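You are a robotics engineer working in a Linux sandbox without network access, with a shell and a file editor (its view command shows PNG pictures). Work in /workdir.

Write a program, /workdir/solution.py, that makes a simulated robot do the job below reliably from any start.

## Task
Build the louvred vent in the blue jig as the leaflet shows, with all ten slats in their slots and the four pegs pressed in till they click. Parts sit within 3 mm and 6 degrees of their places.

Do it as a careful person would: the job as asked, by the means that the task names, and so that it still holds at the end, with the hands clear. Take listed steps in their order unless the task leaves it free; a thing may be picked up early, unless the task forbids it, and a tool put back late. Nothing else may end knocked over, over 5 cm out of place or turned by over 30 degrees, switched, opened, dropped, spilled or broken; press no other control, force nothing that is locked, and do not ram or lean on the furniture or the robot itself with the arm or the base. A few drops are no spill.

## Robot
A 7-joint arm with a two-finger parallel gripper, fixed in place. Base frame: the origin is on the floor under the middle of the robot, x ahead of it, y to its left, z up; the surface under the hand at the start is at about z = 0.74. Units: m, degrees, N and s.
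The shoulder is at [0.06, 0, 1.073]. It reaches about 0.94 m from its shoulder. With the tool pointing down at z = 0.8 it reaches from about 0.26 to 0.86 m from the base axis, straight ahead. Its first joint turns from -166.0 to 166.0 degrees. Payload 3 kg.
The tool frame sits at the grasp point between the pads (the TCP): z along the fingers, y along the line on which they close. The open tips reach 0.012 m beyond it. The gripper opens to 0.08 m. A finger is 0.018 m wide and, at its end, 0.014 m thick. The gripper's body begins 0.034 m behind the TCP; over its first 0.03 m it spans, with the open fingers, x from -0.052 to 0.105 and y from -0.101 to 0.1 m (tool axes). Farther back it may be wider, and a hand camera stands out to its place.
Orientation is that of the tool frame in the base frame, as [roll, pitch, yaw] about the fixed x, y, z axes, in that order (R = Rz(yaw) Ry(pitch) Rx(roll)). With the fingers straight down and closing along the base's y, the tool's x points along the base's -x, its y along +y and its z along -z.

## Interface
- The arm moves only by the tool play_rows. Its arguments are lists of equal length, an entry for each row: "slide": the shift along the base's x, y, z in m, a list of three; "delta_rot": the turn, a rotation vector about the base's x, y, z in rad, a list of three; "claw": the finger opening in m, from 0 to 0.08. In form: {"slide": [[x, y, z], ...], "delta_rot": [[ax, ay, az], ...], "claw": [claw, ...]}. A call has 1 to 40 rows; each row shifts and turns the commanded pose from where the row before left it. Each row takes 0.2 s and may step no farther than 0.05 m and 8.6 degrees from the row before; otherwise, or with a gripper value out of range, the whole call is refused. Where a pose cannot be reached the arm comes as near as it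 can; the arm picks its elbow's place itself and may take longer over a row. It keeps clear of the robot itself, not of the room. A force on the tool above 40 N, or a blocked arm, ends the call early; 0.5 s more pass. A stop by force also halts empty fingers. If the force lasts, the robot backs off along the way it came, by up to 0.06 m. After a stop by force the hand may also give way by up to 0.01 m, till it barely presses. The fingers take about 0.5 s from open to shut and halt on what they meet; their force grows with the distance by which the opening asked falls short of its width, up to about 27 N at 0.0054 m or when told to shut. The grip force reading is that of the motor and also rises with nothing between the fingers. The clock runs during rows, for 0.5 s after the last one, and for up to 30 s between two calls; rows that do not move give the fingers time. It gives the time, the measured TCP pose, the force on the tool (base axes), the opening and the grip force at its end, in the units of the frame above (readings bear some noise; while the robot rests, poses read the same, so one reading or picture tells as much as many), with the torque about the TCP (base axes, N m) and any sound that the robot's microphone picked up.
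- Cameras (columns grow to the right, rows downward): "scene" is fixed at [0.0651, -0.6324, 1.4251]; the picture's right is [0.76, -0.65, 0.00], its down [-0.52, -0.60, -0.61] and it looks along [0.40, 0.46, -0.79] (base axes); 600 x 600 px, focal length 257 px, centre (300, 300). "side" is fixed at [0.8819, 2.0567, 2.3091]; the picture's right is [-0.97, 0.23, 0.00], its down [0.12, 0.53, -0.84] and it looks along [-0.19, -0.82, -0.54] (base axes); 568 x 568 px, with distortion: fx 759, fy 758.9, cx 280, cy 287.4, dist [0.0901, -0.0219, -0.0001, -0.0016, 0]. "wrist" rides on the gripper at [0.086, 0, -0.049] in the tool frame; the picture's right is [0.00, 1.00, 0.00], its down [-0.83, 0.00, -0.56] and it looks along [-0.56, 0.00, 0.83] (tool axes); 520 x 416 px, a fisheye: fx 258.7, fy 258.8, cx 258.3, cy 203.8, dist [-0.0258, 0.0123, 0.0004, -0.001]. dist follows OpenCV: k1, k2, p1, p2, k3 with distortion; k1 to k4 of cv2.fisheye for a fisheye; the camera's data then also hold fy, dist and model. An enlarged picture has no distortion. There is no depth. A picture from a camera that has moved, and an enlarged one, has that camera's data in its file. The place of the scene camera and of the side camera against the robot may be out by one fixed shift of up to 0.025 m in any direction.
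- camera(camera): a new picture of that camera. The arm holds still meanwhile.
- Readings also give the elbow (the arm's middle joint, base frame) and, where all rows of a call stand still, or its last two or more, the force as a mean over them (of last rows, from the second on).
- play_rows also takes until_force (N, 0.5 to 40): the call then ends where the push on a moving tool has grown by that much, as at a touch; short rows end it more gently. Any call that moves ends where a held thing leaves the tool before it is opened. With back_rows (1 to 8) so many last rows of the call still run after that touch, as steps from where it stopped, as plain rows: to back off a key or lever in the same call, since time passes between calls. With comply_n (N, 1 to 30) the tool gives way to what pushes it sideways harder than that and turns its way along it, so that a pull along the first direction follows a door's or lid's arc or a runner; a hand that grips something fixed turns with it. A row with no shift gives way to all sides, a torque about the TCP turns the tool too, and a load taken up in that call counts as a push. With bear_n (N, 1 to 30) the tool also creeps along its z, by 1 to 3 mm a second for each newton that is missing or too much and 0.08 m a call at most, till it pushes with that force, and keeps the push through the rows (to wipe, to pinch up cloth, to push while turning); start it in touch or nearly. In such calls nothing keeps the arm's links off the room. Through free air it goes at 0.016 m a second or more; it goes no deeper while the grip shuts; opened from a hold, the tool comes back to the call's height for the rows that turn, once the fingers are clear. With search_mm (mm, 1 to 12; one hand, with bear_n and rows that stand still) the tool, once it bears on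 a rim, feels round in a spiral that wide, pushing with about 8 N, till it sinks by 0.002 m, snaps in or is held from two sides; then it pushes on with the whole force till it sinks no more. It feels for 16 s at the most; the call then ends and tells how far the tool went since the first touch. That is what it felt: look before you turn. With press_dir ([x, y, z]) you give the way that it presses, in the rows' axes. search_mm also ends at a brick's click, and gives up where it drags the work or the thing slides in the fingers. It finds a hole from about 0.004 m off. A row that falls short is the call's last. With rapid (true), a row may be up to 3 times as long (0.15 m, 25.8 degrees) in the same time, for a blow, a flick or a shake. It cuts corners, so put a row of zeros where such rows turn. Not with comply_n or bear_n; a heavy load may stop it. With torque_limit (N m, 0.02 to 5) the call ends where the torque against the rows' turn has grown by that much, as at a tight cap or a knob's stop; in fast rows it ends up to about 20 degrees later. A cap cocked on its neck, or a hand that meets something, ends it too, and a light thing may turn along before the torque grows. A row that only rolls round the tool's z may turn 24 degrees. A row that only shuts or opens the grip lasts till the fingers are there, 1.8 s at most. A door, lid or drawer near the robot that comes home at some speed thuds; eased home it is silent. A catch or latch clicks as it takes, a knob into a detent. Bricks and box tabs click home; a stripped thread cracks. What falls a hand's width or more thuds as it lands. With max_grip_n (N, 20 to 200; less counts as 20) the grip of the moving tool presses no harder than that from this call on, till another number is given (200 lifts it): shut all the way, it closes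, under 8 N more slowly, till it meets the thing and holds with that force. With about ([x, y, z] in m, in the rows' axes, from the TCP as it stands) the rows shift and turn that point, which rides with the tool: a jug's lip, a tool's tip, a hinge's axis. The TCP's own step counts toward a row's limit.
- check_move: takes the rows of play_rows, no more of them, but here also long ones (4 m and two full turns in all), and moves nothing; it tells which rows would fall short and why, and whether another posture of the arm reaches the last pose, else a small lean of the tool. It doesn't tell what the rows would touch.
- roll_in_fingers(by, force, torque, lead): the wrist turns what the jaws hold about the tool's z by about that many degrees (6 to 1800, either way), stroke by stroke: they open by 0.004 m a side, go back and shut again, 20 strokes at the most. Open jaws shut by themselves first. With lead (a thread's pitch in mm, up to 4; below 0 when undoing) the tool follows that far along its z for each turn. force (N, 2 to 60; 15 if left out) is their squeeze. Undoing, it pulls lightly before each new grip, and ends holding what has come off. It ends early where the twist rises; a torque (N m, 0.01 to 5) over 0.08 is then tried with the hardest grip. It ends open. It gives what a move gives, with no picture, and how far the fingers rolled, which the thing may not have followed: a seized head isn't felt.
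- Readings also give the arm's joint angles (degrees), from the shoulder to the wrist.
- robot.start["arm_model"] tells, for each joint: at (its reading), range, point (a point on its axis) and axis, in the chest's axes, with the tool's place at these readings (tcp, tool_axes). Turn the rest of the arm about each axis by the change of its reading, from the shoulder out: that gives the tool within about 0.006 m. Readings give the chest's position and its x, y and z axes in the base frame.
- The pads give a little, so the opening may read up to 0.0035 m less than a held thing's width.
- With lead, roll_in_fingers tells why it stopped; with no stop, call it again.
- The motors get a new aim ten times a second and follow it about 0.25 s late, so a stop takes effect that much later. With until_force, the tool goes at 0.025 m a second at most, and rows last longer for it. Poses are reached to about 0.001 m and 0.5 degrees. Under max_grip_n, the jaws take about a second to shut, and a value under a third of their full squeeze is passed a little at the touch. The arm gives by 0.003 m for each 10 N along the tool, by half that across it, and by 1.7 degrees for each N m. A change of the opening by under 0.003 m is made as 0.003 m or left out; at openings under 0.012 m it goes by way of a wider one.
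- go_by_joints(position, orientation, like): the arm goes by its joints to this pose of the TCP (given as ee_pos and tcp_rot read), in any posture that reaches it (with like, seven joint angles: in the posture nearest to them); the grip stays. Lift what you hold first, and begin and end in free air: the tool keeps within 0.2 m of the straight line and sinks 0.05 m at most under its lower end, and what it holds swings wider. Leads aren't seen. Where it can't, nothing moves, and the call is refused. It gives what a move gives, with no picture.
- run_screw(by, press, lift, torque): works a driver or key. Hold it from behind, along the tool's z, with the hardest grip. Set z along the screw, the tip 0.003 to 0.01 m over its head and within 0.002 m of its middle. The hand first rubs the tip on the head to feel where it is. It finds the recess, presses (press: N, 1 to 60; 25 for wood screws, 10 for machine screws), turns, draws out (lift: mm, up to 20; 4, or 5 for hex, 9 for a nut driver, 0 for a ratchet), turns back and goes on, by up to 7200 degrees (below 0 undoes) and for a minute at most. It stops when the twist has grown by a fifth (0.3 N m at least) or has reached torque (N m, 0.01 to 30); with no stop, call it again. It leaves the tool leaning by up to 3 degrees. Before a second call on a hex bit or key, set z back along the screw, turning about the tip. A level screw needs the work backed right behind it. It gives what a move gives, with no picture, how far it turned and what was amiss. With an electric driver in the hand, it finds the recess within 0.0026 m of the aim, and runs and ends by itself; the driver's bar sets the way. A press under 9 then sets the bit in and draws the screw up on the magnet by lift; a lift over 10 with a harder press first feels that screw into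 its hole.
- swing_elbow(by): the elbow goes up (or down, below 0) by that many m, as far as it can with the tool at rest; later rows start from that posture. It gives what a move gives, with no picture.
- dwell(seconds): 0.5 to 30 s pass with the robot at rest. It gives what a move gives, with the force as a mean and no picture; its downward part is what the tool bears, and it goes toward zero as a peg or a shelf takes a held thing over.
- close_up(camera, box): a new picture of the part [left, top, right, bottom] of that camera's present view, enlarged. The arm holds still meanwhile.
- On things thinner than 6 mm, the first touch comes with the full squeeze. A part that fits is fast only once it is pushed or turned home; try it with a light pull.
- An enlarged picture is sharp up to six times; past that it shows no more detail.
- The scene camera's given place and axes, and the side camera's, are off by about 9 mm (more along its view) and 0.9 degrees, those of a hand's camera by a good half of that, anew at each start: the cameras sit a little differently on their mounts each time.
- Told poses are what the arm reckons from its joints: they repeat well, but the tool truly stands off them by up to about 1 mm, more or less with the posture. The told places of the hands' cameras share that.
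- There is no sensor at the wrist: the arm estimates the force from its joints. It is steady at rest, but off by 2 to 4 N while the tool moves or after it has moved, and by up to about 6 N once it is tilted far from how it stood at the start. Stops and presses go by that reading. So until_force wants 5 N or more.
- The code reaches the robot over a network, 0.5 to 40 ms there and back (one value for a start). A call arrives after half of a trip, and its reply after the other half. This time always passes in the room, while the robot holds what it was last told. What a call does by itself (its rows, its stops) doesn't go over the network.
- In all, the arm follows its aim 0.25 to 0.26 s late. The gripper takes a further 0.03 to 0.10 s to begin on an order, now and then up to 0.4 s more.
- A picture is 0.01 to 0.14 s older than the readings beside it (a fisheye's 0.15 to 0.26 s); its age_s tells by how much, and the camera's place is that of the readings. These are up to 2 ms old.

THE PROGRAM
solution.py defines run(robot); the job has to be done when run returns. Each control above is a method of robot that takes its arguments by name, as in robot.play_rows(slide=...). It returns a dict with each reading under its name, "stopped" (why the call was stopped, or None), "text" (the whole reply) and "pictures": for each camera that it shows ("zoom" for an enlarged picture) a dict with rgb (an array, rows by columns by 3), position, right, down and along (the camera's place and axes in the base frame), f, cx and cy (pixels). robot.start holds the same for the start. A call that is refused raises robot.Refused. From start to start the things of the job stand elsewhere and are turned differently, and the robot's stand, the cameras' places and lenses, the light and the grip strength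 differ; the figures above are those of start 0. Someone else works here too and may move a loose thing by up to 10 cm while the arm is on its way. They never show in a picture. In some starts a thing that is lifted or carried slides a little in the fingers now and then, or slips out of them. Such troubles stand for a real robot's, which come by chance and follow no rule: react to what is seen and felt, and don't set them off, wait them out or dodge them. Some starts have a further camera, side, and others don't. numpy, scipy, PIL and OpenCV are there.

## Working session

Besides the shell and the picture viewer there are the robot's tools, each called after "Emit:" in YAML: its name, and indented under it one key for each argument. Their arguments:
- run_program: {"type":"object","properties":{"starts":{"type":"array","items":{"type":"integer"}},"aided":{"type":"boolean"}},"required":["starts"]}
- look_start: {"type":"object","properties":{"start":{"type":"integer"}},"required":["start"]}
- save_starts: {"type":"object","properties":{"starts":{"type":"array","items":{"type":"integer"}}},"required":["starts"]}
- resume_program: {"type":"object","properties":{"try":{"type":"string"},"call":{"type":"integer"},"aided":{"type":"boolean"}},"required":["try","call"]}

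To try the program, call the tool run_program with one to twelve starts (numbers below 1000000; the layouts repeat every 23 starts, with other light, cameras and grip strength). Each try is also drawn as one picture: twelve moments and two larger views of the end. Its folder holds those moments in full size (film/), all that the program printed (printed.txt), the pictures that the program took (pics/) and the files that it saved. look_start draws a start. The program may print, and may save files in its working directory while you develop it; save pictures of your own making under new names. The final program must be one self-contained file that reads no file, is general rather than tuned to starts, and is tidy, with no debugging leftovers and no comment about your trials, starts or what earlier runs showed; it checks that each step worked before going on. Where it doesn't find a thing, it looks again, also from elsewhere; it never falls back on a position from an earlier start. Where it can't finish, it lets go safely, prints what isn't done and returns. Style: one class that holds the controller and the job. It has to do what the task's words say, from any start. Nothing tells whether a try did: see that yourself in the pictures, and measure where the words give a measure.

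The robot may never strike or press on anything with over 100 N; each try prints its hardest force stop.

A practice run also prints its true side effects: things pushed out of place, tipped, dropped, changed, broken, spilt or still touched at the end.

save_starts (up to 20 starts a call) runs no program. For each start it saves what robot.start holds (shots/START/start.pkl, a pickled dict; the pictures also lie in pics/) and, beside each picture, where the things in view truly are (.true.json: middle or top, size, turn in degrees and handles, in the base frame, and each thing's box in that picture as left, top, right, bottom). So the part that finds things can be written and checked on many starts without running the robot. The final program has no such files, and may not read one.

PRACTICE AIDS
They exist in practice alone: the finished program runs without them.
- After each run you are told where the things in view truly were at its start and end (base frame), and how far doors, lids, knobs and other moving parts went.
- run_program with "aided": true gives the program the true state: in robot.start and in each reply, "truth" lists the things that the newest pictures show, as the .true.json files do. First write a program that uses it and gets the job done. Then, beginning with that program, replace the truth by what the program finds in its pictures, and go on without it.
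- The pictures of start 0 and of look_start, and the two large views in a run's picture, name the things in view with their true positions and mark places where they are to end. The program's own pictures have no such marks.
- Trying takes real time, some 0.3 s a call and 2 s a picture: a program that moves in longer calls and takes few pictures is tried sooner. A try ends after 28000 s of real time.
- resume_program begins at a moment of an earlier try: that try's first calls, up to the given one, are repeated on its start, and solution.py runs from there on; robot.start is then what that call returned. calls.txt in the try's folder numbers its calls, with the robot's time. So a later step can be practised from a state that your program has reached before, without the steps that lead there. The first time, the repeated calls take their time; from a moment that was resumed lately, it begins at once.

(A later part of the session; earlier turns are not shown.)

```bash
cd /workdir && cat src/c_vision.py src/d_arm.py
```

```text
# ---------------------------------------------------------------- pictures

JIG_HUE = np.array([-0.41, -0.28])  # taken from the bench's


def pixels(view, points):
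    local = carry(inverse(view.pose), points)
    return view.focal * local[..., :2] / np.maximum(local[..., 2:], 1.0) + view.centre


def sample(image, places):
    places = places.astype(np.float32)
    return cv2.remap(image, places[..., 0], places[..., 1], cv2.INTER_LINEAR, borderMode=cv2.BORDER_REPLICATE)


def hues(rgb):
    """Colour without brightness: log(R / G) and log(G / B)."""
    return -np.diff(np.log(rgb + 3.0), axis=-1)


def guess_bench_hue(hue):
    """The bench's hue under this light: the one that is as common as the jig's beside it."""
    edges = np.arange(-0.6, 0.8, 0.01)
    counts = cv2.GaussianBlur(np.histogram2d(*hue.reshape(-1, 2).T, edges)[0], (0, 0), 2)
    counts *= 1 + np.roll(counts, (-100 * JIG_HUE).round().astype(int), (0, 1))
    return edges[list(np.unravel_index(counts.argmax(), counts.shape))] + 0.005


def colour_masks(hue):
    """How well each pixel's hue, taken from the bench's, suits each kind of thing."""
    def ramp(values, none, full):
        return ((values - none) / (full - none)).clip(0, 1).astype(np.float32)

    red, warm = hue[..., 0], hue[..., 1]
    green = warm - red
    return {"blue": ramp(red, -0.25, -0.35),
            "white": ramp(red, -0.11, -0.16) * ramp(red, -0.32, -0.27),
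            "orange": ramp(red, 0.03, 0.09) * ramp(green, 0.26, 0.16),
            "brown": ramp(red, 0.04, 0.1) * ramp(green, 0.04, -0.02),
            "straw": ramp(green, 0.1, 0.2) * ramp(warm, -0.1, 0.05),
            "tan": ramp(green, 0.06, 0.13) * ramp(warm, -0.08, 0.0)}


def hidden(points, eye, shape):
    """Which points the shape hides from the eye (all in the shape's frame)."""
    def behind(planes, which):
        near = planes[:, :3] @ points[which].T + planes[:, 3:] + 0.05
        drop = near - (planes[:, :3] @ eye[:, None] + planes[:, 3:] + 0.05) + 1e-9
        crossing = near / drop
        return np.where(drop > 0, crossing, 0).max(0).clip(0) < np.where(drop > 0, 1, crossing).min(0).clip(max=1)

    doubtful, result = behind(shape.casing, ...), np.zeros(len(points), bool)
    for planes in shape.planes:
        if doubtful.any():
            result[doubtful] = behind(planes, doubtful)
            doubtful &= ~result
    return result


def model_edges(view, shape, pose, outline, covers=()):
    """The visible points of the outline or the creases, their pixels and the normals there."""
    eye = carry(inverse(pose), view.pose[:3, 3])
    rows = shape.rims if outline else shape.creases
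    if outline:
        facing = np.einsum("ijk,ik->ij", rows[:, 2:], eye - rows[:, 0]) > 0
        rows = rows[facing[:, 0] != facing[:, 1]]
    at = pixels(view, carry(pose, rows[:, 0]))
    rows = rows[((at > 4) & (at < np.array(view.image.shape[1::-1]) - 5)).all(1)]
    across = unit(np.cross(rows[:, 1], eye - rows[:, 0]))
    if outline:
        across *= np.sign(np.einsum("ij,ij->i", across, rows[:, 2] + rows[:, 3]))[:, None]
        behind = rows[:, 0] + 0.4 * across
        seen = ~hidden(behind + 500 * unit(behind - eye), eye, shape)
    else:
        seen = ~hidden(rows[:, 0], eye, shape)
    for cover, place in [*view.fingers, *covers]:
        into = inverse(place) @ pose
        seen[seen] = ~hidden(carry(into, rows[seen, 0]), carry(into, eye), cover)
    points, along, across = rows[seen, 0], rows[seen, 1], across[seen]
    at, ahead, beside = (pixels(view, carry(pose, points + 0.1 * step)) for step in (0, along, across))
    normals = unit(ahead - at)[:, ::-1] * (1, -1)
    return points, at, normals * np.sign(np.einsum("ij,ij->i", normals, beside - at))[:, None]


def match_edges(view, shape, pose, outline, reach, covers=()):
    """Looks for the picture's edges within `reach` mm of the model's."""
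    points, at, normals = model_edges(view, shape, pose, outline, covers)
    if not len(points):
        return None
    scale = view.focal / carry(inverse(view.pose) @ pose, points)[:, 2].clip(20)
    span = np.clip(reach * scale, 2.0, 70.0)
    steps = np.arange(-np.ceil(span.max()) - 4, np.ceil(span.max()) + 5)
    line = at[:, None] + normals[:, None] * steps[:, None]
    sideways = [offset * (normals[:, None, ::-1] * (1, -1)) for offset in (-1.5, 0, 1.5)]
    profile = sum(sample(view.image, line + offset) for offset in sideways) / 3
    slope = np.linalg.norm(profile[:, 2:] - profile[:, :-2], axis=2) / 2
    before, here, after, steps = slope[:, 1:-3], slope[:, 2:-2], slope[:, 3:-1], steps[3:-3]
    worth = here / (here + 6) * (here >= before) * (here > after) * (here > 1.5) * (np.abs(steps) <= span[:, None])
    if outline:
        likeness = sum(sample(view.masks[shape.colour], line + offset) for offset in sideways) / 3
        inside, outside = likeness[:, :-6], likeness[:, 6:]
        worth = np.maximum(np.sqrt(worth) * (inside - outside), 0.6 * worth * inside)
    best = np.arange(len(at)), (worth * np.exp(-0.5 * (steps / span[:, None]) ** 2)).argmax(1)
    bend = np.minimum(before[best] - 2 * here[best] + after[best], -1e-6)
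    offset = steps[best[1]] + (0.5 * (before[best] - after[best]) / bend).clip(-0.5, 0.5)
    return Item(view=view, points=points, normals=normals, found=at + normals * offset[:, None], span=span,
                weight=np.where(worth[best] > 0.15, worth[best], 0.0))


def misses(match, pose):
    """How many pixels the found edges lie off the model's."""
    return np.einsum("ij,ij->i", pixels(match.view, carry(pose, match.points)) - match.found, match.normals)


def fit_pose(views, shape, pose, slack, reaches, covers=(), pivot=None):
    """Moves the pose till the model's edges lie on the pictures'.

    `slack` tells how far the pose is expected to be off along and about the axes of `pivot`, else its own.
    Returns the pose and the share of the model's edges that the pictures bear out.
    """
    stiffness = 1 / np.maximum(np.r_[slack[:3], np.radians(slack[3:])], 1e-7) ** 2
    nudges = np.diag([1e-2] * 3 + [1e-4] * 3)
    pivot = pose if pivot is None else pivot
    offset, change, matches = inverse(pivot) @ pose, np.zeros(6), []
    for reach in reaches:
        kinds = (True, False) if reach <= 2.5 and len(shape.creases) else (True,)
        matches = [match_edges(view, shape, pivot @ twist(change) @ offset, kind, reach, covers)
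                   for view in views for kind in kinds]
        matches = [match for match in matches if match]
        if not matches:
            return pose, 0.0
        weight, span = (np.concatenate([getattr(m, key) for m in matches]) for key in ("weight", "span"))
        for tolerance in (0.8, 0.4, 0.25, 0.25):
            errors = [np.concatenate([misses(m, pivot @ twist(change + nudge) @ offset) for m in matches])
                      for nudge in (0, *nudges)]
            slopes = (np.array(errors[1:]) - errors[0]) / nudges.diagonal()[:, None]
            trust = slopes * weight / (1 + (errors[0] / (tolerance * span)) ** 2) ** 2 / span
            change -= np.linalg.solve(trust @ slopes.T + np.diag(stiffness), trust @ errors[0] + stiffness * change)
    pose = pivot @ twist(change) @ offset
    agree = np.concatenate([(np.abs(misses(m, pose)) < 0.5 * m.span) & (m.weight > 0) for m in matches])
    return pose, agree.mean() * min(1.0, len(agree) / 30)


def fit_resting(views, shape, pose, reach, covers=()):
    """Like fit_pose, for a thing that can only have slid and turned on a level surface."""
    reaches = [r for r in (16, 8, 4, 2, 1) if r <= reach]
    return fit_pose(views, shape, pose, (reach, reach, 0, 0, 0, reach), reaches, covers, shift(*pose[:3, 3]))


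def slot_score(views, shape, pose, covers=()):
    """How strongly the pictures show a stile's slots where the pose puts them."""
    matches = [match for view in views if (match := match_edges(view, shape, pose, False, 1.5, covers))]
    scores = [(match.weight * np.exp(-(2 * misses(match, pose) / match.span) ** 2))
              [(np.abs(match.points[:, 0]) < 150) & ((np.abs(match.points[:, 1]) < 14.9) | (match.points[:, 2] < 39))]
              for match in matches]
    return np.concatenate([*scores, [0.0]]).mean()


def edge_strength(view):
    logs = np.log(view.image + 12)
    slope = np.sqrt(sum(np.square(np.gradient(logs, axis=axis)).sum(2) for axis in (0, 1)))
    slope /= slope + 0.05
    return slope - cv2.GaussianBlur(slope, (0, 0), 2.5)


def slide_between(before, after, shape, grip, moves):
    """Which of the moves a held thing has made between two like pictures of it; None if it has stayed."""
    points, at, normals = map(np.vstack, zip(*(model_edges(before, shape, before.tool @ grip, outline)
                                               for outline in (True, False))))
    across = normals * np.arange(-3, 4)[:, None, None]
    pattern, edges = sample(edge_strength(before), at + across).clip(0), edge_strength(after)

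    def worth(move):
        seen = sample(edges, pixels(after, carry(after.tool @ move @ grip, points)) + across)
        return (seen * pattern).sum() / (np.square(pattern).sum() + 1e-6) - 0.01 * abs(move[0, 3])

    best = max(moves, key=worth)
    note("  in hand", after.n, pp(best)[[0, 2, 4]], worth(best), worth(np.eye(4)))
    return best if worth(best) > worth(np.eye(4)) + 0.15 else None


def nearest_views(views, shape, pose, count=3):
    """The views that show most of the shape, and from nearest by."""
    def worth(view):
        at = pixels(view, carry(pose, shape.corners))
        inside = ((at > 0) & (at < view.image.shape[1::-1])).all(1).mean()
        return inside - np.linalg.norm(view.pose[:3, 3] - pose[:3, 3]) / 500

    return sorted(views, key=worth)[-count:]


def bodies(things):
    return [(SHAPES[thing.kind], thing.pose) for thing in things]


def silhouette(view, covers, grow=0):
    """The pixels that bodies, given as (shape, pose), cover."""
    mask = np.zeros(view.image.shape[:2], np.uint8)
    for shape, pose in covers:
        for corners in shape.solids:
            if carry(inverse(view.pose) @ pose, corners)[:, 2].max() > 10:
                at = pixels(view, carry(pose, corners)).clip(-2e4, 2e4).round().astype(np.int32)
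                cv2.fillConvexPoly(mask, cv2.convexHull(at), 1)
    return cv2.dilate(mask, np.ones((2 * grow + 1, 2 * grow + 1))) > 0


def plan_view(view, image, frame, half, step):
    """The image as seen from straight above, on the frame's xy plane, and where it is valid."""
    x, y = np.meshgrid(np.arange(-half[0], half[0] + 1e-6, step), np.arange(-half[1], half[1] + 1e-6, step))
    at = pixels(view, carry(frame, np.stack([x, y, 0 * x], -1)))
    valid = ((at >= 8) & (at <= np.array(image.shape[1::-1]) - 9)).all(-1)
    return sample(image, at.clip(-1e4, 1e4)), valid


def colour_plan(views, colour, frame, heights, half, step, covers=()):
    """Where the views agree that the colour is, at each of the heights over the frame."""
    total, count = 0, 0
    for view in views:
        free = ~silhouette(view, [*view.fingers, *covers], 2)
        layers = np.dstack([view.masks[colour] * free, free]).astype(np.float32)
        plans = [plan_view(view, layers, frame @ shift(z=z), half, step) for z in heights]
        total += np.array([plan[..., 0] * valid for plan, valid in plans])
        count += np.array([plan[..., 1] * valid for plan, valid in plans])
    return ((total / np.maximum(count, 1)).min(0) ** 2).astype(np.float32)


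def likely_places(plan, shape, rest, half, step, count):
    """The poses on the plan at which the shape, lying as `rest` says, matches it best."""
    outlines = [carry(rest, corners) for corners in shape.solids]
    reach = np.linalg.norm(np.vstack(outlines)[:, :2], axis=1).max()
    size, rim = int(reach / step) + 6, np.ones((7, 7))
    best, angles, stencils = np.zeros(plan.shape, np.float32), np.zeros(plan.shape), {}
    for angle in np.arange(0, 180 if reach > 40 else 360, 450 / max(reach, 45)):
        stencil = stencils[angle] = np.zeros((2 * size + 1, 2 * size + 1), np.float32)
        for corners in outlines:
            at = (carry(turn("z", angle), corners)[:, :2] / step + size).round().astype(np.int32)
            cv2.fillConvexPoly(stencil, cv2.convexHull(at), 1)
        border = cv2.dilate(stencil, rim) - stencil
        score = cv2.filter2D(plan, -1, stencil / stencil.sum() - 0.7 * border / border.sum())
        angles[score > best] = angle
        best = np.maximum(best, score)
    found = []
    y, x = np.indices(plan.shape) * step - np.array(half)[::-1, None, None]
    corners = np.vstack(outlines)[:, :2]
    while len(found) < count and best.max() > 0.2:
        peak = np.unravel_index(best.argmax(), best.shape)
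        pose = shift(x[peak], y[peak]) @ turn("z", angles[peak])
        found.append((pose, best[peak]))
        local = carry(inverse(pose), np.dstack([x, y, 0 * x]))[..., :2]
        best[(np.abs(local) < 0.6 * np.ptp(corners, axis=0) + 12).all(-1)] = 0
    return found


def blobs(mask, half, step, least):
    """The points (mm) of each patch in a plan view that covers at least `least` square mm."""
    count, labels, stats, _ = cv2.connectedComponentsWithStats(mask.astype(np.uint8), connectivity=4)
    return [(np.argwhere(labels == k)[:, ::-1] * step - half).astype(np.float32)
            for k in range(1, count) if stats[k, cv2.CC_STAT_AREA] * step ** 2 >= least]


def oblong(points):
    """Pose, length and width of the smallest rectangle round the points."""
    middle, (length, width), angle = cv2.minAreaRect(points)
    if length < width:
        length, width, angle = width, length, angle + 90
    return shift(*middle) @ turn("z", angle), length, width


# ---------------------------------------------------------------- the robot

BENCH_GUESS = 740.0
BENCH_MIDDLE, BENCH_HALF = np.array([0, 70]), np.array([640, 300])  # the part that is searched, in the jig's frame
HOVER = 55.0
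UP = np.array([0.0, 0.0, 1.0])
TRIES = np.vstack([(0, 0), ring(0, 0, 0, 1, 6)[:, :2], ring(0, 0, 0, 2, 10)[:, :2], (0, 0)])
SLAT_TRIES = 1.2 * np.array([(0, 0), (0, 1), (0, -1), (1, 0), (-1, 0), (0, 2), (0, -2), (0, 3), (0, -3)])
SHOULDER = np.array([60.0, 0.0])
CAMERA_MOUNT = shift(86, 0, -49) @ turn("y", -34.175) @ turn("z", 90)


def line(start, end, step=25.0):
    """Poses on the straight way between two of the same attitude."""
    way = end[:3, 3] - start[:3, 3]
    count = int(np.ceil(np.linalg.norm(way) / step - 1e-3))
    return [shift(*way * (k + 1) / count) @ start for k in range(count)]


def heading_of(tool):
    """How far the tool is turned about the vertical, whatever its lean."""
    _, _, z, w = Rotation.from_matrix((tool @ DOWN)[:3, :3]).as_quat()
    return np.degrees(2 * np.arctan2(z, w))


class VentBuilder:
    """The controller and the job."""

    def __init__(self, robot):
        self.robot = robot
        self.start = self.reading = robot.start
        self.lens = robot.start["pictures"]["wrist"]
        self.aim = self.tool
        self.opening = 80.0
        self.mount = CAMERA_MOUNT
        self.bench = BENCH_GUESS
        self.jig = None
        self.bench_hue = None
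        self.things = []  # the loose things and the parts that are built in
        self.fixtures = []  # boxes
        self.lost = []
        self.berths = []  # where slats stood in the racks
        self.held = None
        self.snapped = False
        self.done = 0

    # ------------------------------------------------------------ kinematics

    @property
    def tool(self):
        attitude = Rotation.from_euler("xyz", self.reading["tcp_rot"], degrees=True)
        return posed(attitude.as_matrix(), 1000 * np.array(self.reading["ee_pos"]))

    @property
    def width(self):
        return 1000 * self.reading["gripper_width"]

    @property
    def joints(self):
        return np.array(self.reading["joint angles"], float)

    def arm_chain(self, joints):
        """The tool's poses, the Jacobians and the joints' places (m, rad) for rows of joint angles."""
        model = self.start["arm_model"]
        rotation = np.tile(np.array(self.start["chest axes"], float).T, (len(joints), 1, 1))
        origin = np.tile(np.array(self.start["chest position"], float), (len(joints), 1))
        axes, points = [], []
        for k, (axis, point) in enumerate(zip(unit(np.array(model["axis"])), np.array(model["point"]))):
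            axes.append(rotation @ axis)
            points.append(rotation @ point + origin)
            angles = np.radians(joints[:, k] - model["at"][k])
            rotation = rotation @ Rotation.from_rotvec(angles[:, None] * axis).as_matrix()
            origin = points[-1] - rotation @ point
        place = rotation @ np.array(model["tcp"]) + origin
        columns = [np.hstack([np.cross(axis, place - point), axis]) for axis, point in zip(axes, points)]
        return rotation @ np.array(model["tool_axes"]).T, place, np.stack(columns, -1), np.stack(points, 1)

    def postures(self, tools):
        """Elbow-up joint angles for tool poses, and the room (degrees) they leave to the limits."""
        tools = np.array(tools)
        low, high = np.array(self.start["arm_model"]["range"], float).T
        low[3:5], high[4] = (38, -125), 125  # clear of the arm's full stretch and of a wrist turned over
        joints = np.tile([0.0, 10, 0, 120, 0, 55, 0], (len(tools), 1))
        joints[:, 0] = bearing([tools[:, 0, 3] - 60, tools[:, 1, 3]])
        middle = (low[6] + high[6]) / 2
        joints[:, 6] = middle + wrap(joints[:, 0] - [heading_of(tool) for tool in tools] - middle)
        for step in range(40):
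            rotation, place, jacobian, _ = self.arm_chain(joints)
            error = np.hstack([tools[:, :3, 3] / 1000 - place,
                               Rotation.from_matrix(tools[:, :3, :3] @ rotation.transpose(0, 2, 1)).as_rotvec()])
            wish = 0.3 * ((low + 20 - joints).clip(0) - (joints - high + 20).clip(0))
            wish[:, 2] -= 0.1 * joints[:, 2]
            wish = np.radians(wish)[..., None] * (step < 32)
            back = jacobian.transpose(0, 2, 1)
            move = wish + back @ np.linalg.solve(jacobian @ back + 1e-4 * np.eye(6), error[..., None] - jacobian @ wish)
            move = np.degrees(move[..., 0])
            joints = (joints + move / np.maximum(1, np.abs(move).max(1, keepdims=True) / 20)).clip(low, high)
        room = np.minimum(joints - low, high - joints).min(1)
        return joints, np.where(np.abs(error).max(1) < 2e-3, room, -1.0)

    def obstacles(self, skip=None, frame_height=None):
        """Boxes round all that stands on the bench now, or will once the frame is built; the bench first."""
        things = [thing for thing in self.things if thing is not skip and thing is not self.held]
        boxes = [box(shift(z=self.bench), (-2000, -2000, -400), (2000, 2000, 0)), *self.fixtures]
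        if frame_height:
            things = [thing for thing in things if thing.kind in ("peg", "block", "rack", "leaflet")]
            boxes.append(box(self.jig, (-199, -96, 0), (199, 96, frame_height)))
        return boxes + [bounds(thing.kind, thing.pose) for thing in things]

    def assess(self, tools, hands=None, obstacles=None):
        """For each tool pose: the joints, their room, and the gap that arm, hand and load keep to things."""
        joints, room = self.postures(tools)
        if hands is None:
            load = [bounds(self.held.kind, self.held.grip)] if self.held else []
            hands = hand_boxes(round(self.held.width if load else self.opening)) + load
        points = 1000 * self.arm_chain(joints)[3]
        along = unit(points[:, 3] - points[:, 4])
        across = unit(np.cross(along, points[:, 6] - points[:, 4]))
        forearm = np.stack([along, across, np.cross(along, across), points[:, 4] + 125 * along,
                            np.tile((175, 75, 55), (len(joints), 1))], -1)
        boxes = np.hstack([carry_boxes(tools, hands), forearm[:, None]])
        return joints, room, gaps(boxes, obstacles or self.obstacles()).min(1)

    def rate(self, pairs, obstacles, least_room=0.0, least_gap=0.3):
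        """What it costs to come down to each (part's pose, grasp); infinite where it can't be done."""
        costs = np.full(len(pairs), np.inf)
        if not pairs:
            return costs
        tools = np.array([pose @ grasp.pose for pose, grasp in pairs])
        hands = np.array([grasp.boxes for _, grasp in pairs])
        fits = gaps(carry_boxes(tools, hands), obstacles, 1.0).min(1) > 0
        if fits.any():
            tools = np.vstack([tools[fits], shift(z=HOVER) @ tools[fits]])
            room, gap = np.reshape(self.assess(tools, np.vstack([hands[fits]] * 2), obstacles)[1:], (2, 2, -1)).min(1)
            worth = room.clip(max=20) / 4 - 20 / (room.clip(0) + 1) + 2 * gap.clip(max=4) + gap / 10
            costs[fits] = np.where((room >= least_room) & (gap >= least_gap), -worth, np.inf)
        return costs

    # ------------------------------------------------------------ moving

    def take_reading(self, reading):
        self.reading = reading
        self.snapped |= any(sound in reading["text"].partition("heard:")[2] for sound in ("snap", "click"))
        if self.held and self.width < max(2.0, self.held.width - 10):
            self.aim, lost, self.held = self.tool, self.held, None
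            lost.pose = self.tool @ lost.grip
            self.lose(lost, "slipped out of the fingers")

    def follow(self, path, pace=35.0, spin=7.0, rest=0, **options):
        """Moves through the poses at `pace` mm and `spin` degrees a row; False if it ends early."""
        rows, last = [], self.aim
        for pose in path:
            distance, angle = apart(last, pose)
            count = int(max(1, np.ceil(distance / pace), np.ceil(angle / spin)))
            rows += [np.r_[(pose[:3, 3] - last[:3, 3]) / 1000, rotvec(pose @ inverse(last))] / count] * count
            last = pose
        rows = np.array(rows + [np.zeros(6)] * rest)
        for first in range(0, len(rows), 40):
            part = rows[first:first + 40]
            self.take_reading(self.robot.play_rows(slide=part[:, :3].tolist(), delta_rot=part[:, 3:].tolist(),
                                                   claw=[self.opening / 1000] * len(part), **options))
            if self.reading["stopped"] or "out of reach" in self.reading["text"]:
                self.aim = self.tool
                return False
        self.aim = last
        return True

    def route(self, start, goal, goal_joints):
        """Poses on an arc round the robot, with the attitudes that an even turn of the joints gives."""
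        change = goal_joints - self.joints
        count = int(max(apart(start, goal)[0] / 28, np.abs(change).max() / 7)) + 1
        shares = np.arange(1, count)[:, None] / count
        first, last = (np.r_[bearing(pose[:2, 3] - SHOULDER), np.linalg.norm(pose[:2, 3] - SHOULDER), pose[2, 3]]
                       for pose in (start, goal))
        places = [carry(shift(*SHOULDER, height) @ turn("z", angle), (radius, 0, 0))
                  for angle, radius, height in first + shares * (last - first)]
        attitudes = self.arm_chain(self.joints + shares * change)[0] if places else []
        return [*map(posed, attitudes, places), goal]

    def take_posture(self, posture):
        """Brings back the elbow, which wanders as the arm follows rows."""
        attitude = Rotation.from_matrix(self.aim[:3, :3]).as_euler("xyz", degrees=True)
        note("posture", self.joints, posture)
        with suppress(self.robot.Refused):
            self.take_reading(self.robot.go_by_joints(position=(self.aim[:3, 3] / 1000).tolist(),
                                                      orientation=attitude.tolist(), like=posture.tolist()))

    def travel(self, goal):
        """Goes to the pose by the lowest way that is in reach and clear of everything."""
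        (posture, joints), (room, _), end_gaps = self.assess([self.aim, goal])
        if room >= 0 and end_gaps[0] > 35 and np.abs(posture - self.joints).max() > 25:
            self.take_posture(posture)
        best = -22, None
        for height, radius in ((0, 900), (130, 900), (190, 700), (260, 560), (400, 560), (190, 400)):
            ends = [self.aim.copy(), goal.copy()]
            for end in ends:
                end[2, 3] = max(end[2, 3], self.bench + min(height, 130))
            tops = [end.copy() for end in ends]
            for top in tops:
                out = top[:2, 3] - SHOULDER
                top[:2, 3] = SHOULDER + unit(out) * np.clip(np.linalg.norm(out), 330 * (radius < 900), radius)
                top[2, 3] = max(top[2, 3], self.bench + height)
            path = [*line(self.aim, ends[0]), *line(ends[0], tops[0]), *self.route(*tops, joints),
                    *line(tops[1], ends[1]), *line(ends[1], goal)]
            _, room, gap = self.assess(path)
            places = np.array(path)[:, :3, 3]
            wanted = np.min([end_gap - 2 + 0.2 * np.linalg.norm(places - end[:3, 3], axis=1)
                             for end, end_gap in zip((self.aim, goal), end_gaps)], 0).clip(max=25)
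            worth = min(0, (gap - wanted).min()) - 10 * (room.min() < 0)
            if worth > best[0] and (gap >= wanted.clip(max=3)).all():
                best = worth, path
            if worth == 0:
                break
        if best[0] < 0: note("   travel", best[0])
        arrived = best[1] is not None and self.follow(best[1], rest=5)
        if np.abs(joints - self.joints).max() > 25: note("   drift", self.joints.round(), joints.round())
        return arrived

    def go(self, goal):
        if not self.travel(goal):
            raise InterruptedError("the arm did not get where it was to go")

    def settle(self, goal):
        """Works off most of what the arm falls short of the pose."""
        for _ in range(3):
            miss = goal[:3, 3] - self.tool[:3, 3]
            if not 0.3 < np.abs(miss).max() < 4:
                break
            self.follow([shift(*0.6 * miss) @ self.aim], rest=1)

    def glide(self, goal, **options):
        """A straight move that keeps the correction made so far."""
        return self.follow([posed(goal[:3, :3], self.aim[:3, 3] + goal[:3, 3] - self.tool[:3, 3])], **options)

    def rise(self, height, pace=12.0):
        self.follow([shift(z=height) @ self.aim], pace=pace, rest=1)

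    def set_jaws(self, opening):
        self.opening = opening
        self.follow([], rest=4)
```

```bash
cd /workdir && cat src/e_look.py; cat dev/h_log.py dev/h_t.py dev/build.sh dev/ed.py dev/n.sh dev/final.py
```

```text
    # ------------------------------------------------------------ looking

    def picture(self, points):
        """An enlarged wrist picture that takes in the points."""
        local = carry(inverse(self.tool @ self.mount), points)
        angle = np.arctan2(np.hypot(local[:, 0], local[:, 1]), local[:, 2])
        angle = angle * np.polyval([*self.lens["dist"][::-1], 1], angle.clip(0, 1.3) ** 2)
        at = self.lens["f"] * angle[:, None] * unit(local[:, :2]) + (self.lens["cx"], self.lens["cy"])
        size = np.array(self.lens["rgb"].shape[1::-1])
        low = np.clip(at.min(0), 0, size - 40)
        box = np.r_[low, np.clip(at.max(0), low + 40, size)].round().astype(int).tolist()
        shot = self.robot.close_up(camera="wrist", box=box)["pictures"]["zoom"]
        return self.make_view(shot)

    def make_view(self, shot):
        axes = Rotation.from_matrix(np.array([shot["right"], shot["down"], shot["along"]]).T).as_matrix()
        tool = posed(axes @ CAMERA_MOUNT[:3, :3].T, self.tool[:3, 3])
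        view = Item(tool=tool, pose=tool @ self.mount, focal=shot["f"],
                    centre=np.array([shot["cx"], shot["cy"]]) - 0.5,
                    image=cv2.GaussianBlur(np.asarray(shot["rgb"], np.float32), (0, 0), 0.7),
                    fingers=[(shape, tool @ shift(0, side * self.width / 2)) for side, shape in FINGERS.items()])
        view.fingers.append((PALM, tool))
        view.hue = hues(cv2.GaussianBlur(view.image, (0, 0), 0.8))
        view.masks = colour_masks(view.hue - (guess_bench_hue(view.hue) if self.bench_hue is None else self.bench_hue))
        return view

    def look_from(self, target, distance, headings, pitches=(20,), dip=20, roll=0):
        """Takes the camera to where it sees the target `dip` degrees off the fingers' direction.

        Earlier headings and pitches are preferred.
        """
        choices = [shift(*target) @ turn("z", heading) @ DOWN @ turn("x", roll) @ turn("y", pitch - dip)
                   @ shift(0, 0, -distance) @ turn("y", dip) @ shift(*-self.mount[:3, 3])
                   for pitch in pitches for heading in headings]
        _, room, gap = self.assess(choices)
        order = np.argsort(-np.minimum(np.minimum(room, gap - 10), 12), kind="stable")
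        return any(self.travel(choices[k]) for k in order[:3] if room[k] >= 0 and gap[k] > 8)

    # ------------------------------------------------------------ the jig and the camera's mount

    def blue_patch(self, view):
        """Pose, length and width of the largest blue patch within reach on the bench."""
        frame, half = shift(350, 0, self.bench + JIG_THICKNESS), np.array([600, 900])
        blue, valid = plan_view(view, view.masks["blue"], frame, half, 3.0)
        mask = cv2.morphologyEx(((blue > 0.7) & valid).astype(np.uint8), cv2.MORPH_OPEN, np.ones((9, 9)))
        patches = [points for points in blobs(mask, half, 3.0, 8000) if oblong(points)[1] < 560]
        patches = [points for points in patches if 300 < np.linalg.norm(points.mean(0) + frame[:2, 3]) < 800]
        if not patches:
            return None
        pose, length, width = oblong(max(patches, key=len))
        pose = frame @ pose
        return pose @ turn("z", 180 * (pose[:2, 1] @ pose[:2, 3] < 0)), length, width

    def jig_in(self, view):
        """The jig's pose by this picture alone, or None."""
        patch = self.blue_patch(view)
        if patch is None or abs(patch[1] - 440) > 70 or abs(patch[2] - 236) > 50:
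            return None
        pose, share = fit_pose([view], SHAPES["jig"], patch[0], (20, 20, 20, 1, 1, 3), (20, 10, 5, 2.5, 1.5))
        return pose if share > 0.45 else None

    def find_jig(self):
        def below():
            return self.picture(carry(shift(*(self.tool @ self.mount)[:2, 3], self.bench), ring(0, 0, 0, 420)))

        for angle in (None, 0, -35, 35, -70, 70):
            if angle is not None:
                self.look_from(carry(turn("z", angle), (480, 0, self.bench)), 430, [angle])
            for _ in range(2):
                patch = self.blue_patch(below())
                if patch is None:
                    break
                self.look_from(patch[0][:3, 3], 380, bearing(patch[0][:3, 3]) + np.array([0, 30, -30]))
                view = self.picture(carry(patch[0], ring(0, 0, 0, 260)))
                self.jig = self.jig_in(view)
                if self.jig is not None:
                    hue, valid = plan_view(view, view.hue, self.jig, (190, 90), 4.0)
                    self.bench_hue = np.median(hue[valid], 0) - JIG_HUE
                    return
        raise RuntimeError("the jig was not found")

    def calibrate(self):
        """Finds how the camera sits on the hand, and the jig's exact pose, from views all round."""
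        shape, matches = SHAPES["jig"], []
        headings = bearing(self.jig[:3, 1]) + np.array([0, 20, -20, 40, -40])
        for heading, pitch in ((0, 30), (-70, 5), (70, 5)):
            self.look_from(self.jig[:3, 3], 350, headings + heading, (pitch, 20), dip=25)
            view = self.picture(carry(self.jig, shape.corners * 1.05))
            pose = self.jig_in(view)
            if pose is not None:
                matches.append(match_edges(view, shape, pose, False, 1.0))
        if len(matches) > 1:
            self.solve_mount(matches)
        for x, y, heading, pitch, dip, roll in ((1, -1, 90, 0, 15, 0), (1, 1, 150, 0, 20, 0), (-1, 1, 90, 0, 25, -20),
                                                (-1, -1, 30, 35, 35, 0), (-1, 1, 0, 0, 20, 25), (-1, -1, -90, 5, 15, 0),
                                                (1, 1, -90, 30, 25, 0), (1, -1, 0, 20, 15, -25), (1, 1, 0, -5, 25, 0)):
            corner = self.jig @ shift(175 * x, 72 * y)
            self.look_from(corner[:3, 3], 230, headings + heading, (pitch, 20), dip, roll)
            view = self.picture(carry(corner, ring(0, 0, 0, 70)))
            pose, share = fit_pose([view], shape, self.jig, (8, 8, 8, 1, 1, 1), (10, 5, 2.5, 1.2, 0.6))
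            if share > 0.45:
                matches.append(match_edges(view, shape, pose, False, 0.6))
        if len(matches) < 7:
            raise RuntimeError("the jig was not seen well enough to calibrate the camera")
        self.solve_mount(matches)

    def solve_mount(self, matches):
        """Each picture may be a little off the place that the arm tells for it."""
        mount, jig = self.mount, shift(*self.jig[:3, 3]) @ turn("z", bearing(self.jig[:3, 0]))

        def errors(x):
            self.mount, self.jig = mount @ twist(x[:6]), jig @ twist(x[6:12])
            for match, play in zip(matches, x[12:].reshape(-1, 3)):
                match.view.pose = shift(*play) @ match.view.tool @ self.mount
            priors = np.repeat(np.r_[300 * x[9:11], x[12:]], 20)
            return np.concatenate([misses(match, self.jig) * match.weight for match in matches] + [priors])

        scale = np.r_[np.repeat([1, 3e-3, 1, 3e-3], 3), np.ones(3 * len(matches))]
        rough = least_squares(errors, 0 * scale, x_scale=scale, max_nfev=10)
        errors(least_squares(errors, rough.x, x_scale=scale, loss="cauchy", f_scale=0.4, max_nfev=10).x)
        self.bench = self.jig[2, 3] - JIG_THICKNESS

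    # ------------------------------------------------------------ finding the things

    def survey_views(self, aside=0):
        """Pictures of the whole bench from straight above."""
        views = []
        for k, y in enumerate((-60, 190)):
            for x in (480, 240, 0, -240, -480)[::(-1) ** k]:
                target = carry(self.jig, (x + aside, y + aside / 2, 0))
                out = target[:2] - SHOULDER
                self.look_from(target, 400, bearing(out) + np.array([0, 30, -30]), (15, 5, 30, -5, -15, -25), 20)
                views.append(self.picture(carry(self.jig, ring(x, y, 0, 240))))
        return views

    def find_leaflet(self, views):
        """The leaflet stands behind the jig and leans back from its foot."""
        frame, half = self.jig @ shift(0, 260, -JIG_THICKNESS), np.array([640, 130])
        patches = blobs(colour_plan(views, "white", frame, (0,), half, 2.0) > 0.5, half, 2.0, 5000)
        if patches:
            corners = cv2.approxPolyDP(cv2.convexHull(max(patches, key=len)), 5, True)[:, 0]
            sides = np.roll(corners, -1, 0) - corners
            foot = sides[:, 0].argmax()
            pose = shift(*corners[foot] + sides[foot] / 2) @ turn("z", bearing(sides[foot])) @ turn("x", -25)
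            self.things = [thing for thing in self.things if thing.kind != "leaflet"]
            self.things.append(new_thing("leaflet", frame @ pose))

    def likely_poses(self, views, kind, count, quarter=0, height=0):
        """Where the colours suggest a thing of the kind, lying so high over the bench, and how strongly."""
        shape, rest = SHAPES[kind], resting(kind, quarter)
        frame = self.jig @ shift(*BENCH_MIDDLE, height - JIG_THICKNESS)
        top = carry(rest, shape.corners)[:, 2].max()
        levels = (6,) if kind == "peg" else (max(2, top - 18) if kind in ("rail", "slat") else 2, top - 2)
        covers = [(other, pose) for other, pose in self.covers()
                  if other.colour == shape.colour or carry(pose, other.corners)[:, 2].max() > frame[2, 3] + 8]
        step = 4.0 if shape.high[0] > 90 else 2.0
        plan = colour_plan(views, shape.colour, frame, levels, BENCH_HALF, step, covers)
        return [(frame @ place @ rest, likeness)
                for place, likeness in likely_places(plan, shape, rest, BENCH_HALF, step, count)]

    def find_upright(self, views, kind, count):
        """Up to `count` things of the kind that lie properly on the bench."""
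        shape, covers, found = SHAPES[kind], self.covers(), []
        for guess, likeness in self.likely_poses(views, kind, count + 3):
            near = nearest_views(views, shape, guess)
            pose, share = fit_resting(near, shape, guess, 8, covers)
            if kind == "peg" and gaps(bounds(kind, pose)[None], self.obstacles()[1:]) < -3:
                pose, share = fit_pose(near, shape, pose, (4, 4, 4, 15, 15, 0), (8, 4, 2, 1), covers)
                pose = level_peg(pose)
            if min(likeness, share) > 0.35 and likeness * share > 0.25:
                found.append((likeness * share, pose))
        found.sort(key=lambda fit: -fit[0])
        note("found", kind, np.array([fit[0] for fit in found]))
        return [new_thing(kind, pose) for _, pose in found[:count]]

    def take_stock(self, views):
        for kind, count in STOCK.items():
            self.things += self.find_upright(views, kind, count)
            if kind == "slat":
                self.add_racks()
        self.find_missing(views)

    def settled(self, kind, pose):
        """The thing at a pose that was fitted freely; set exactly level if it lies on the bench."""
        if kind == "peg":
            pose = level_peg(pose)
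        elif kind in ("strip", "slat") and quarter_of(kind, pose) > 1:
            pose = pose @ rolled(kind, 180)
        quarter = quarter_of(kind, pose)
        flat = pose @ inverse(resting(kind, quarter))
        middle = bounds(kind, pose)[:, 3]
        level_pose = shift(z=self.bench) @ turn("z", bearing(flat[:3, 0])) @ resting(kind, quarter)
        level_pose[:2, 3] += middle[:2] - bounds(kind, level_pose)[:2, 3]
        if np.abs(carry(pose - level_pose, SHAPES[kind].corners)).max() < 3.5:
            return new_thing(kind, level_pose, quarter > 0)
        return new_thing(kind, pose, True)

    def inspect(self, kind, guess):
        """Looks from three sides at what may be a thing of the kind, whichever way up; None if it is none."""
        shape, middle, views = SHAPES[kind], bounds(kind, guess)[:, 3], []
        reach = np.linalg.norm(shape.high - shape.low) / 2 + 35
        for heading in (110, 0, -110):
            headings = bearing(middle[:2] - SHOULDER) + heading * np.array([1, 0.5, 0])
            self.look_from(middle, 120 + reach, headings, (0, 20, 40, -20), 25)
            views.append(self.anchored(self.picture(middle + ring(0, 0, 0, reach))))
        rolls = {"peg": [0], "block": [0], "strip": (0, 90), "slat": range(0, 180, 30)}.get(kind, range(0, 360, 90))
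        fits = []
        for roll, flip in product(rolls, FLIPS if kind == "peg" or "stile" in kind else [0]):
            pose = about(middle, turn("z", flip)) @ guess @ rolled(kind, roll)
            for slack, reaches in (((15, 15, 15, 1, 8, 8), (16, 8, 4)), ((8, 8, 8, 15, 8, 8), (8, 4, 2, 1))):
                pose, share = fit_pose(views, shape, pose, slack, reaches, self.covers(), posed(pose[:3, :3], middle))
            fits.append((share, pose))
        share, pose = max(fits, key=lambda fit: fit[0])
        note("inspect", kind, views[0].n, np.array([fit[0] for fit in fits]), pp(inverse(self.jig) @ pose), quarter_of(kind, pose))
        depth = -gaps(bounds(kind, pose)[None], [bounds(kind, thing.pose) for thing in self.things if thing.kind == kind])
        return self.settled(kind, pose) if share > 0.55 and depth[0] < 0.7 * min(shape.high - shape.low) else None

    def search(self, views, kind):
        """Looks for a thing that may have fallen any way up, and onto others."""
        guesses = [(thing.pose, 0.6) for thing in self.lost if thing.kind == kind]
        for height, quarter in product(range(0, 61, 12), [0] if kind in ("peg", "block") else (0, 1)):
            guesses += self.likely_poses(views, kind, 2, quarter, height)
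        tried = []
        for pose, _ in sorted(guesses, key=lambda guess: -guess[1]):
            middle = bounds(kind, pose)[:, 3]
            if len(tried) < 4 and all(np.linalg.norm(middle - other) > 20 for other in tried):
                tried.append(middle)
                if thing := self.inspect(kind, pose):
                    return thing
        return None

    def find_missing(self, views):
        for kind, count in STOCK.items():
            while sum(thing.kind == kind for thing in self.things) < count and (thing := self.search(views, kind)):
                self.things.append(thing)
                self.lost = [other for other in self.lost if other.kind != kind]
        self.add_racks()

    def look_again(self, aside):
        """Finds the loose things that are no longer where they were."""
        views = self.survey_views(aside)
        for thing in [thing for kind in STOCK for thing in self.loose(kind)]:
            shape = SHAPES[thing.kind]
            pose, share = fit_resting(nearest_views(views, shape, thing.pose), shape, thing.pose, 4, self.covers(thing))
            if share < 0.6: note("still there?", thing.kind, share, apart(pose, thing.pose)[0])
            if share < 0.5 or np.abs(carry(pose - thing.pose, shape.corners)).max() > 5:
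                self.forget(thing)
        self.find_missing(views)
        if self.lost:
            raise InterruptedError(f"the {self.lost[0].kind} was not found again")

    def forget(self, thing):
        self.things = [other for other in self.things if other is not thing]

    def lose(self, thing, why):
        """Gives up what was known of the thing, but for where it would be had it fallen straight down."""
        self.forget(thing)
        poses = np.array([shift(z=-depth) @ thing.pose for depth in range(0, 600, 3)])
        gap = gaps(carry_boxes(poses, [bounds(thing.kind, np.eye(4))]), self.obstacles())
        self.lost.append(new_thing(thing.kind, poses[np.argmax(gap < 1)]))
        raise InterruptedError(f"the {thing.kind} {why}")

    def tell_stiles_apart(self):
        """Only a close look shows on which side the slots are, and which way they lean."""
        stiles = self.loose("near stile") + self.loose("far stile")
        kinds, readings = [stile.kind for stile in stiles], []
        for stile in stiles:
            views, covers = [], self.covers(stile)
            for x in (-70, 70):
                part = stile.pose @ shift(x, 0, FRAME_TOP)
                self.look_at(part[:3, 3], 200)
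                views.append(self.picture(carry(part, cuboid(-130, 130, -35, 35, -40, 0))))
            fits = {kind: [fit_resting(views, SHAPES[kind], stile.pose @ turn("z", angle), 4, covers)[0]
                           for angle in (0, 180)] for kind in kinds}
            readings.append({kind: max(((slot_score(views, SHAPES[kind], pose, covers), pose) for pose in poses),
                                       key=lambda fit: fit[0]) for kind, poses in fits.items()})
            note("stile", stile.kind, [(kind, np.array([slot_score(views, SHAPES[kind], pose, covers) for pose in poses])) for kind, poses in fits.items()])
        kinds = max(kinds, kinds[::-1], key=lambda order: sum(seen[kind][0] for seen, kind in zip(readings, order)))
        for stile, seen, kind in zip(stiles, readings, kinds):
            stile.kind, stile.pose = kind, seen[kind][1]

    def add_racks(self):
        """A rack stands under every row of five slats."""
        slats = [slat for slat in self.loose("slat") if not slat.fallen]
        for slat in slats:
            row = [other for other in slats if apart(slat.pose, other.pose)[0] < 2.3 * RACK_PITCH]
            if len(row) == 5:
                self.things = [thing for thing in self.things
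                               if thing.kind != "rack" or apart(thing.pose, slat.pose)[0] > 150]
                self.things.append(new_thing("rack", slat.pose @ inverse(resting("slat"))))

    def loose(self, kind):
        return [thing for thing in self.things if thing.kind == kind and not thing.built]

    def covers(self, thing=None):
        return bodies(other for other in self.things if other is not thing and other.kind != "rack")

    def see(self, thing, margin=12):
        shape = SHAPES[thing.kind]
        corners = cuboid(*np.c_[shape.low - margin, shape.high + margin].ravel())
        return self.picture(carry(thing.pose, np.vstack([corners * (share, 1, 1) for share in (1, 0.5, 0)])))

    def look_at(self, point, distance):
        headings = heading_of(self.aim), *(bearing(point[:2] - SHOULDER) + np.array([0, 45, -45, 180]))
        self.look_from(point, distance, headings, (25, 10, 40, -10, -25), 25)

    def anchored(self, view):
        """Takes the arm's error out of a view, if it shows enough of the jig."""
        pose, share = fit_pose([view], SHAPES["jig"], self.jig, (1, 1, 1, 0.2, 0.2, 0.2), (4, 2, 1), self.covers(),
                               pivot=shift(*view.pose[:3, 3]))
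        if share > 0.65:
            view.pose = self.jig @ inverse(pose) @ view.pose
        return view

    def see_from_above(self, thing, margin=25):
        self.look_at(bounds(thing.kind, thing.pose)[:, 3], 150 + 0.8 * SHAPES[thing.kind].high[0])
        return self.anchored(self.see(thing, margin))


# ---- development harness
import pickle, time, os
np.set_printoptions(precision=2, suppress=True, linewidth=200)
LOG = []
def pp(T): return np.r_[T[:3,3],np.degrees(rotvec(T))]
NOTES=open('notes.txt','w')
def note(*a):
    print(f'[{CALLS[0]}]',*[round(float(x),2) if isinstance(x,(float,np.floating)) else ('('+' '.join(f'{v:.2f}'.rstrip('0').rstrip('.') for v in np.ravel(x))+')' if isinstance(x,np.ndarray) else x) for x in a],file=NOTES,flush=True)
CALLS=[0]
class Counted:
    def __init__(s,r): s._r=r; s.start=r.start; s.Refused=r.Refused
    def __getattr__(s,n):
        f=getattr(s._r,n)
        def g(**k):
            CALLS[0]+=1
            r=f(**k)
            if r.get('truth'): TRUTH[0]=r['truth'] if isinstance(r['truth'],list) else r['truth']['things']
            extra=[l for l in r['text'].split('\n') if l.split(':')[0] not in ('t','ee_pos','tcp_rot','force','torque','gripper_width','grip_force','joint angles','elbow','chest position','chest axes','mean force','stops so far') and not l.startswith('joints allow')]
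            if extra and n not in ('close_up','camera'): note('      >',' / '.join(extra).replace('the force on the tool changed by as much as was asked; the commanded pose now lies on the row\'s line, as far along as the tool got','force')[:200])
            return r
        return g
def lite(t): return Item(**{k:v for k,v in t.__dict__.items() if k!='snapshot'})
TRUTH=[None]
_cg=VentBuilder.check_grip
def _check(self,moves):
    t=self.held; c=bounds(t.kind,self.tool@t.grip)[:,3]; r=_cg(self,moves)
    if TRUTH[0] and t.kind!='peg' and moves is SLIDES:
        x=min(TRUTH[0],key=lambda x:np.linalg.norm(1000*np.array(x['centre'])-c)); d=self.tool[:3,:3].T@(1000*np.array(x['centre'])-c)
        note('  TRUE-BIG' if np.linalg.norm(d)>2.5 else '  true',t.kind,d,x['tilt'],np.diff(x['foot_top_z'])*1000)
    return r
VentBuilder.check_grip=_check
_mv = VentBuilder.make_view
def _make_view(self, shot):
    v = _mv(self, shot)
    v.n = len(LOG)
    LOG.append(pickle.loads(pickle.dumps(dict(shot={k: x for k, x in shot.items() if k != 'rgb'}, reading={k: x for k, x in self.reading.items() if k not in ('pictures', 'text', 'truth')},
                    things=[lite(t) for t in self.things], held=self.held and lite(self.held), call=CALLS[0]))))
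    return v
VentBuilder.make_view = _make_view
def state(b):
    d={k: v for k, v in b.__dict__.items() if k not in ('robot','reading','start')}
    for t in b.things:
        if t is not b.held: t.__dict__.pop('snapshot',None)
    d['start']={k: v for k, v in b.start.items() if k != 'pictures'}
    return d
def dump(b):
    pickle.dump(dict(log=LOG, state=state(b), start=state(b)['start']), open('log.pkl', 'wb'))
def checkpoint(b,tag):
    b.follow([],rest=1)
    note('CHECKPOINT',tag,CALLS[0],'t',b.reading['t'])
    pickle.dump(state(b),open(f'ck_{CALLS[0]}.pkl','wb'))
def begin(robot,resume=None):
    robot=Counted(robot)
    if not resume: return VentBuilder(robot)
    d=pickle.load(open('/workdir/runs/%s/ck_%d.pkl'%resume,'rb'))
    b=VentBuilder(Item(start={**d['start'],'pictures':{'wrist':d['lens']}})); b.__dict__.update(d); b.robot=robot; b.reading=robot.start; [t.__dict__.setdefault('fallen',False) for t in b.things]; CALLS[0]=resume[1]
    return b

RESUME=None
LIMIT=3
def run(robot):
    b = begin(robot,RESUME)
    _ck=checkpoint; fails=[0]
    def ck(b,tag):
        _ck(b,tag); fails[0]=fails[0]+1 if tag=='setback' else 0
        if fails[0]>=LIMIT: raise RuntimeError('dev limit')
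    globals()['checkpoint']=ck
    try: b.build()
    finally: dump(b)
#!/bin/bash
cd /workdir; cat src/*.py > solution.py
for h in "$@"; do cat dev/h_$h.py >> solution.py; done
python3 -c "import solution"
def sub(f,a,b,n=1):
    import glob
    f=glob.glob('/workdir/src/'+f+'_*.py')[0] if len(f)==1 else f
    s=open(f).read(); assert a in s,(f,a); open(f,'w').write(s.replace(a,b) if n==0 else s.replace(a,b,n))
def redef(f,name,text):
    "replace a function or method"
    import glob,re
    f=glob.glob('/workdir/src/'+f+'_*.py')[0]; s=open(f).read()
    m=re.search(r'^( *)def '+name+r'\(',s,re.M); assert m,name
    e=re.compile(r'\n+(?=^ {0,%d}\S)|\n*\Z'%len(m.group(1)),re.M).search(s,m.end())
    open(f,'w').write(s[:m.start()]+text.strip('\n')+s[e.start():] if text.strip() else s[:m.start()]+s[e.end():])
#!/bin/bash
# n.sh run from to
sed -e 's# / stops so far[^/]*##; s#stops so far[^/]*/ ##' /workdir/runs/$1/notes.txt | grep -v -e posture -e measure -e 'stops so far' -e 'stopped in row [0-9]*: force$' | awk -v a=${2:-0} -v b=${3:-99999} '{n=substr($1,2)+0; if(n>=a&&n<=b)print}' | cut -c1-170
import glob,re,ast
src=''.join(open(f).read() for f in sorted(glob.glob('/workdir/src/*.py')))
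out=[l for l in src.split('\n') if not re.search(r'\b(note|checkpoint)\(',l)]
text='\n'.join(out); ast.parse(text)
open('/workdir/solution.py','w').write(text)
print(len(out),'lines; long:',[i+1 for i,l in enumerate(out) if len(l)>120])
```

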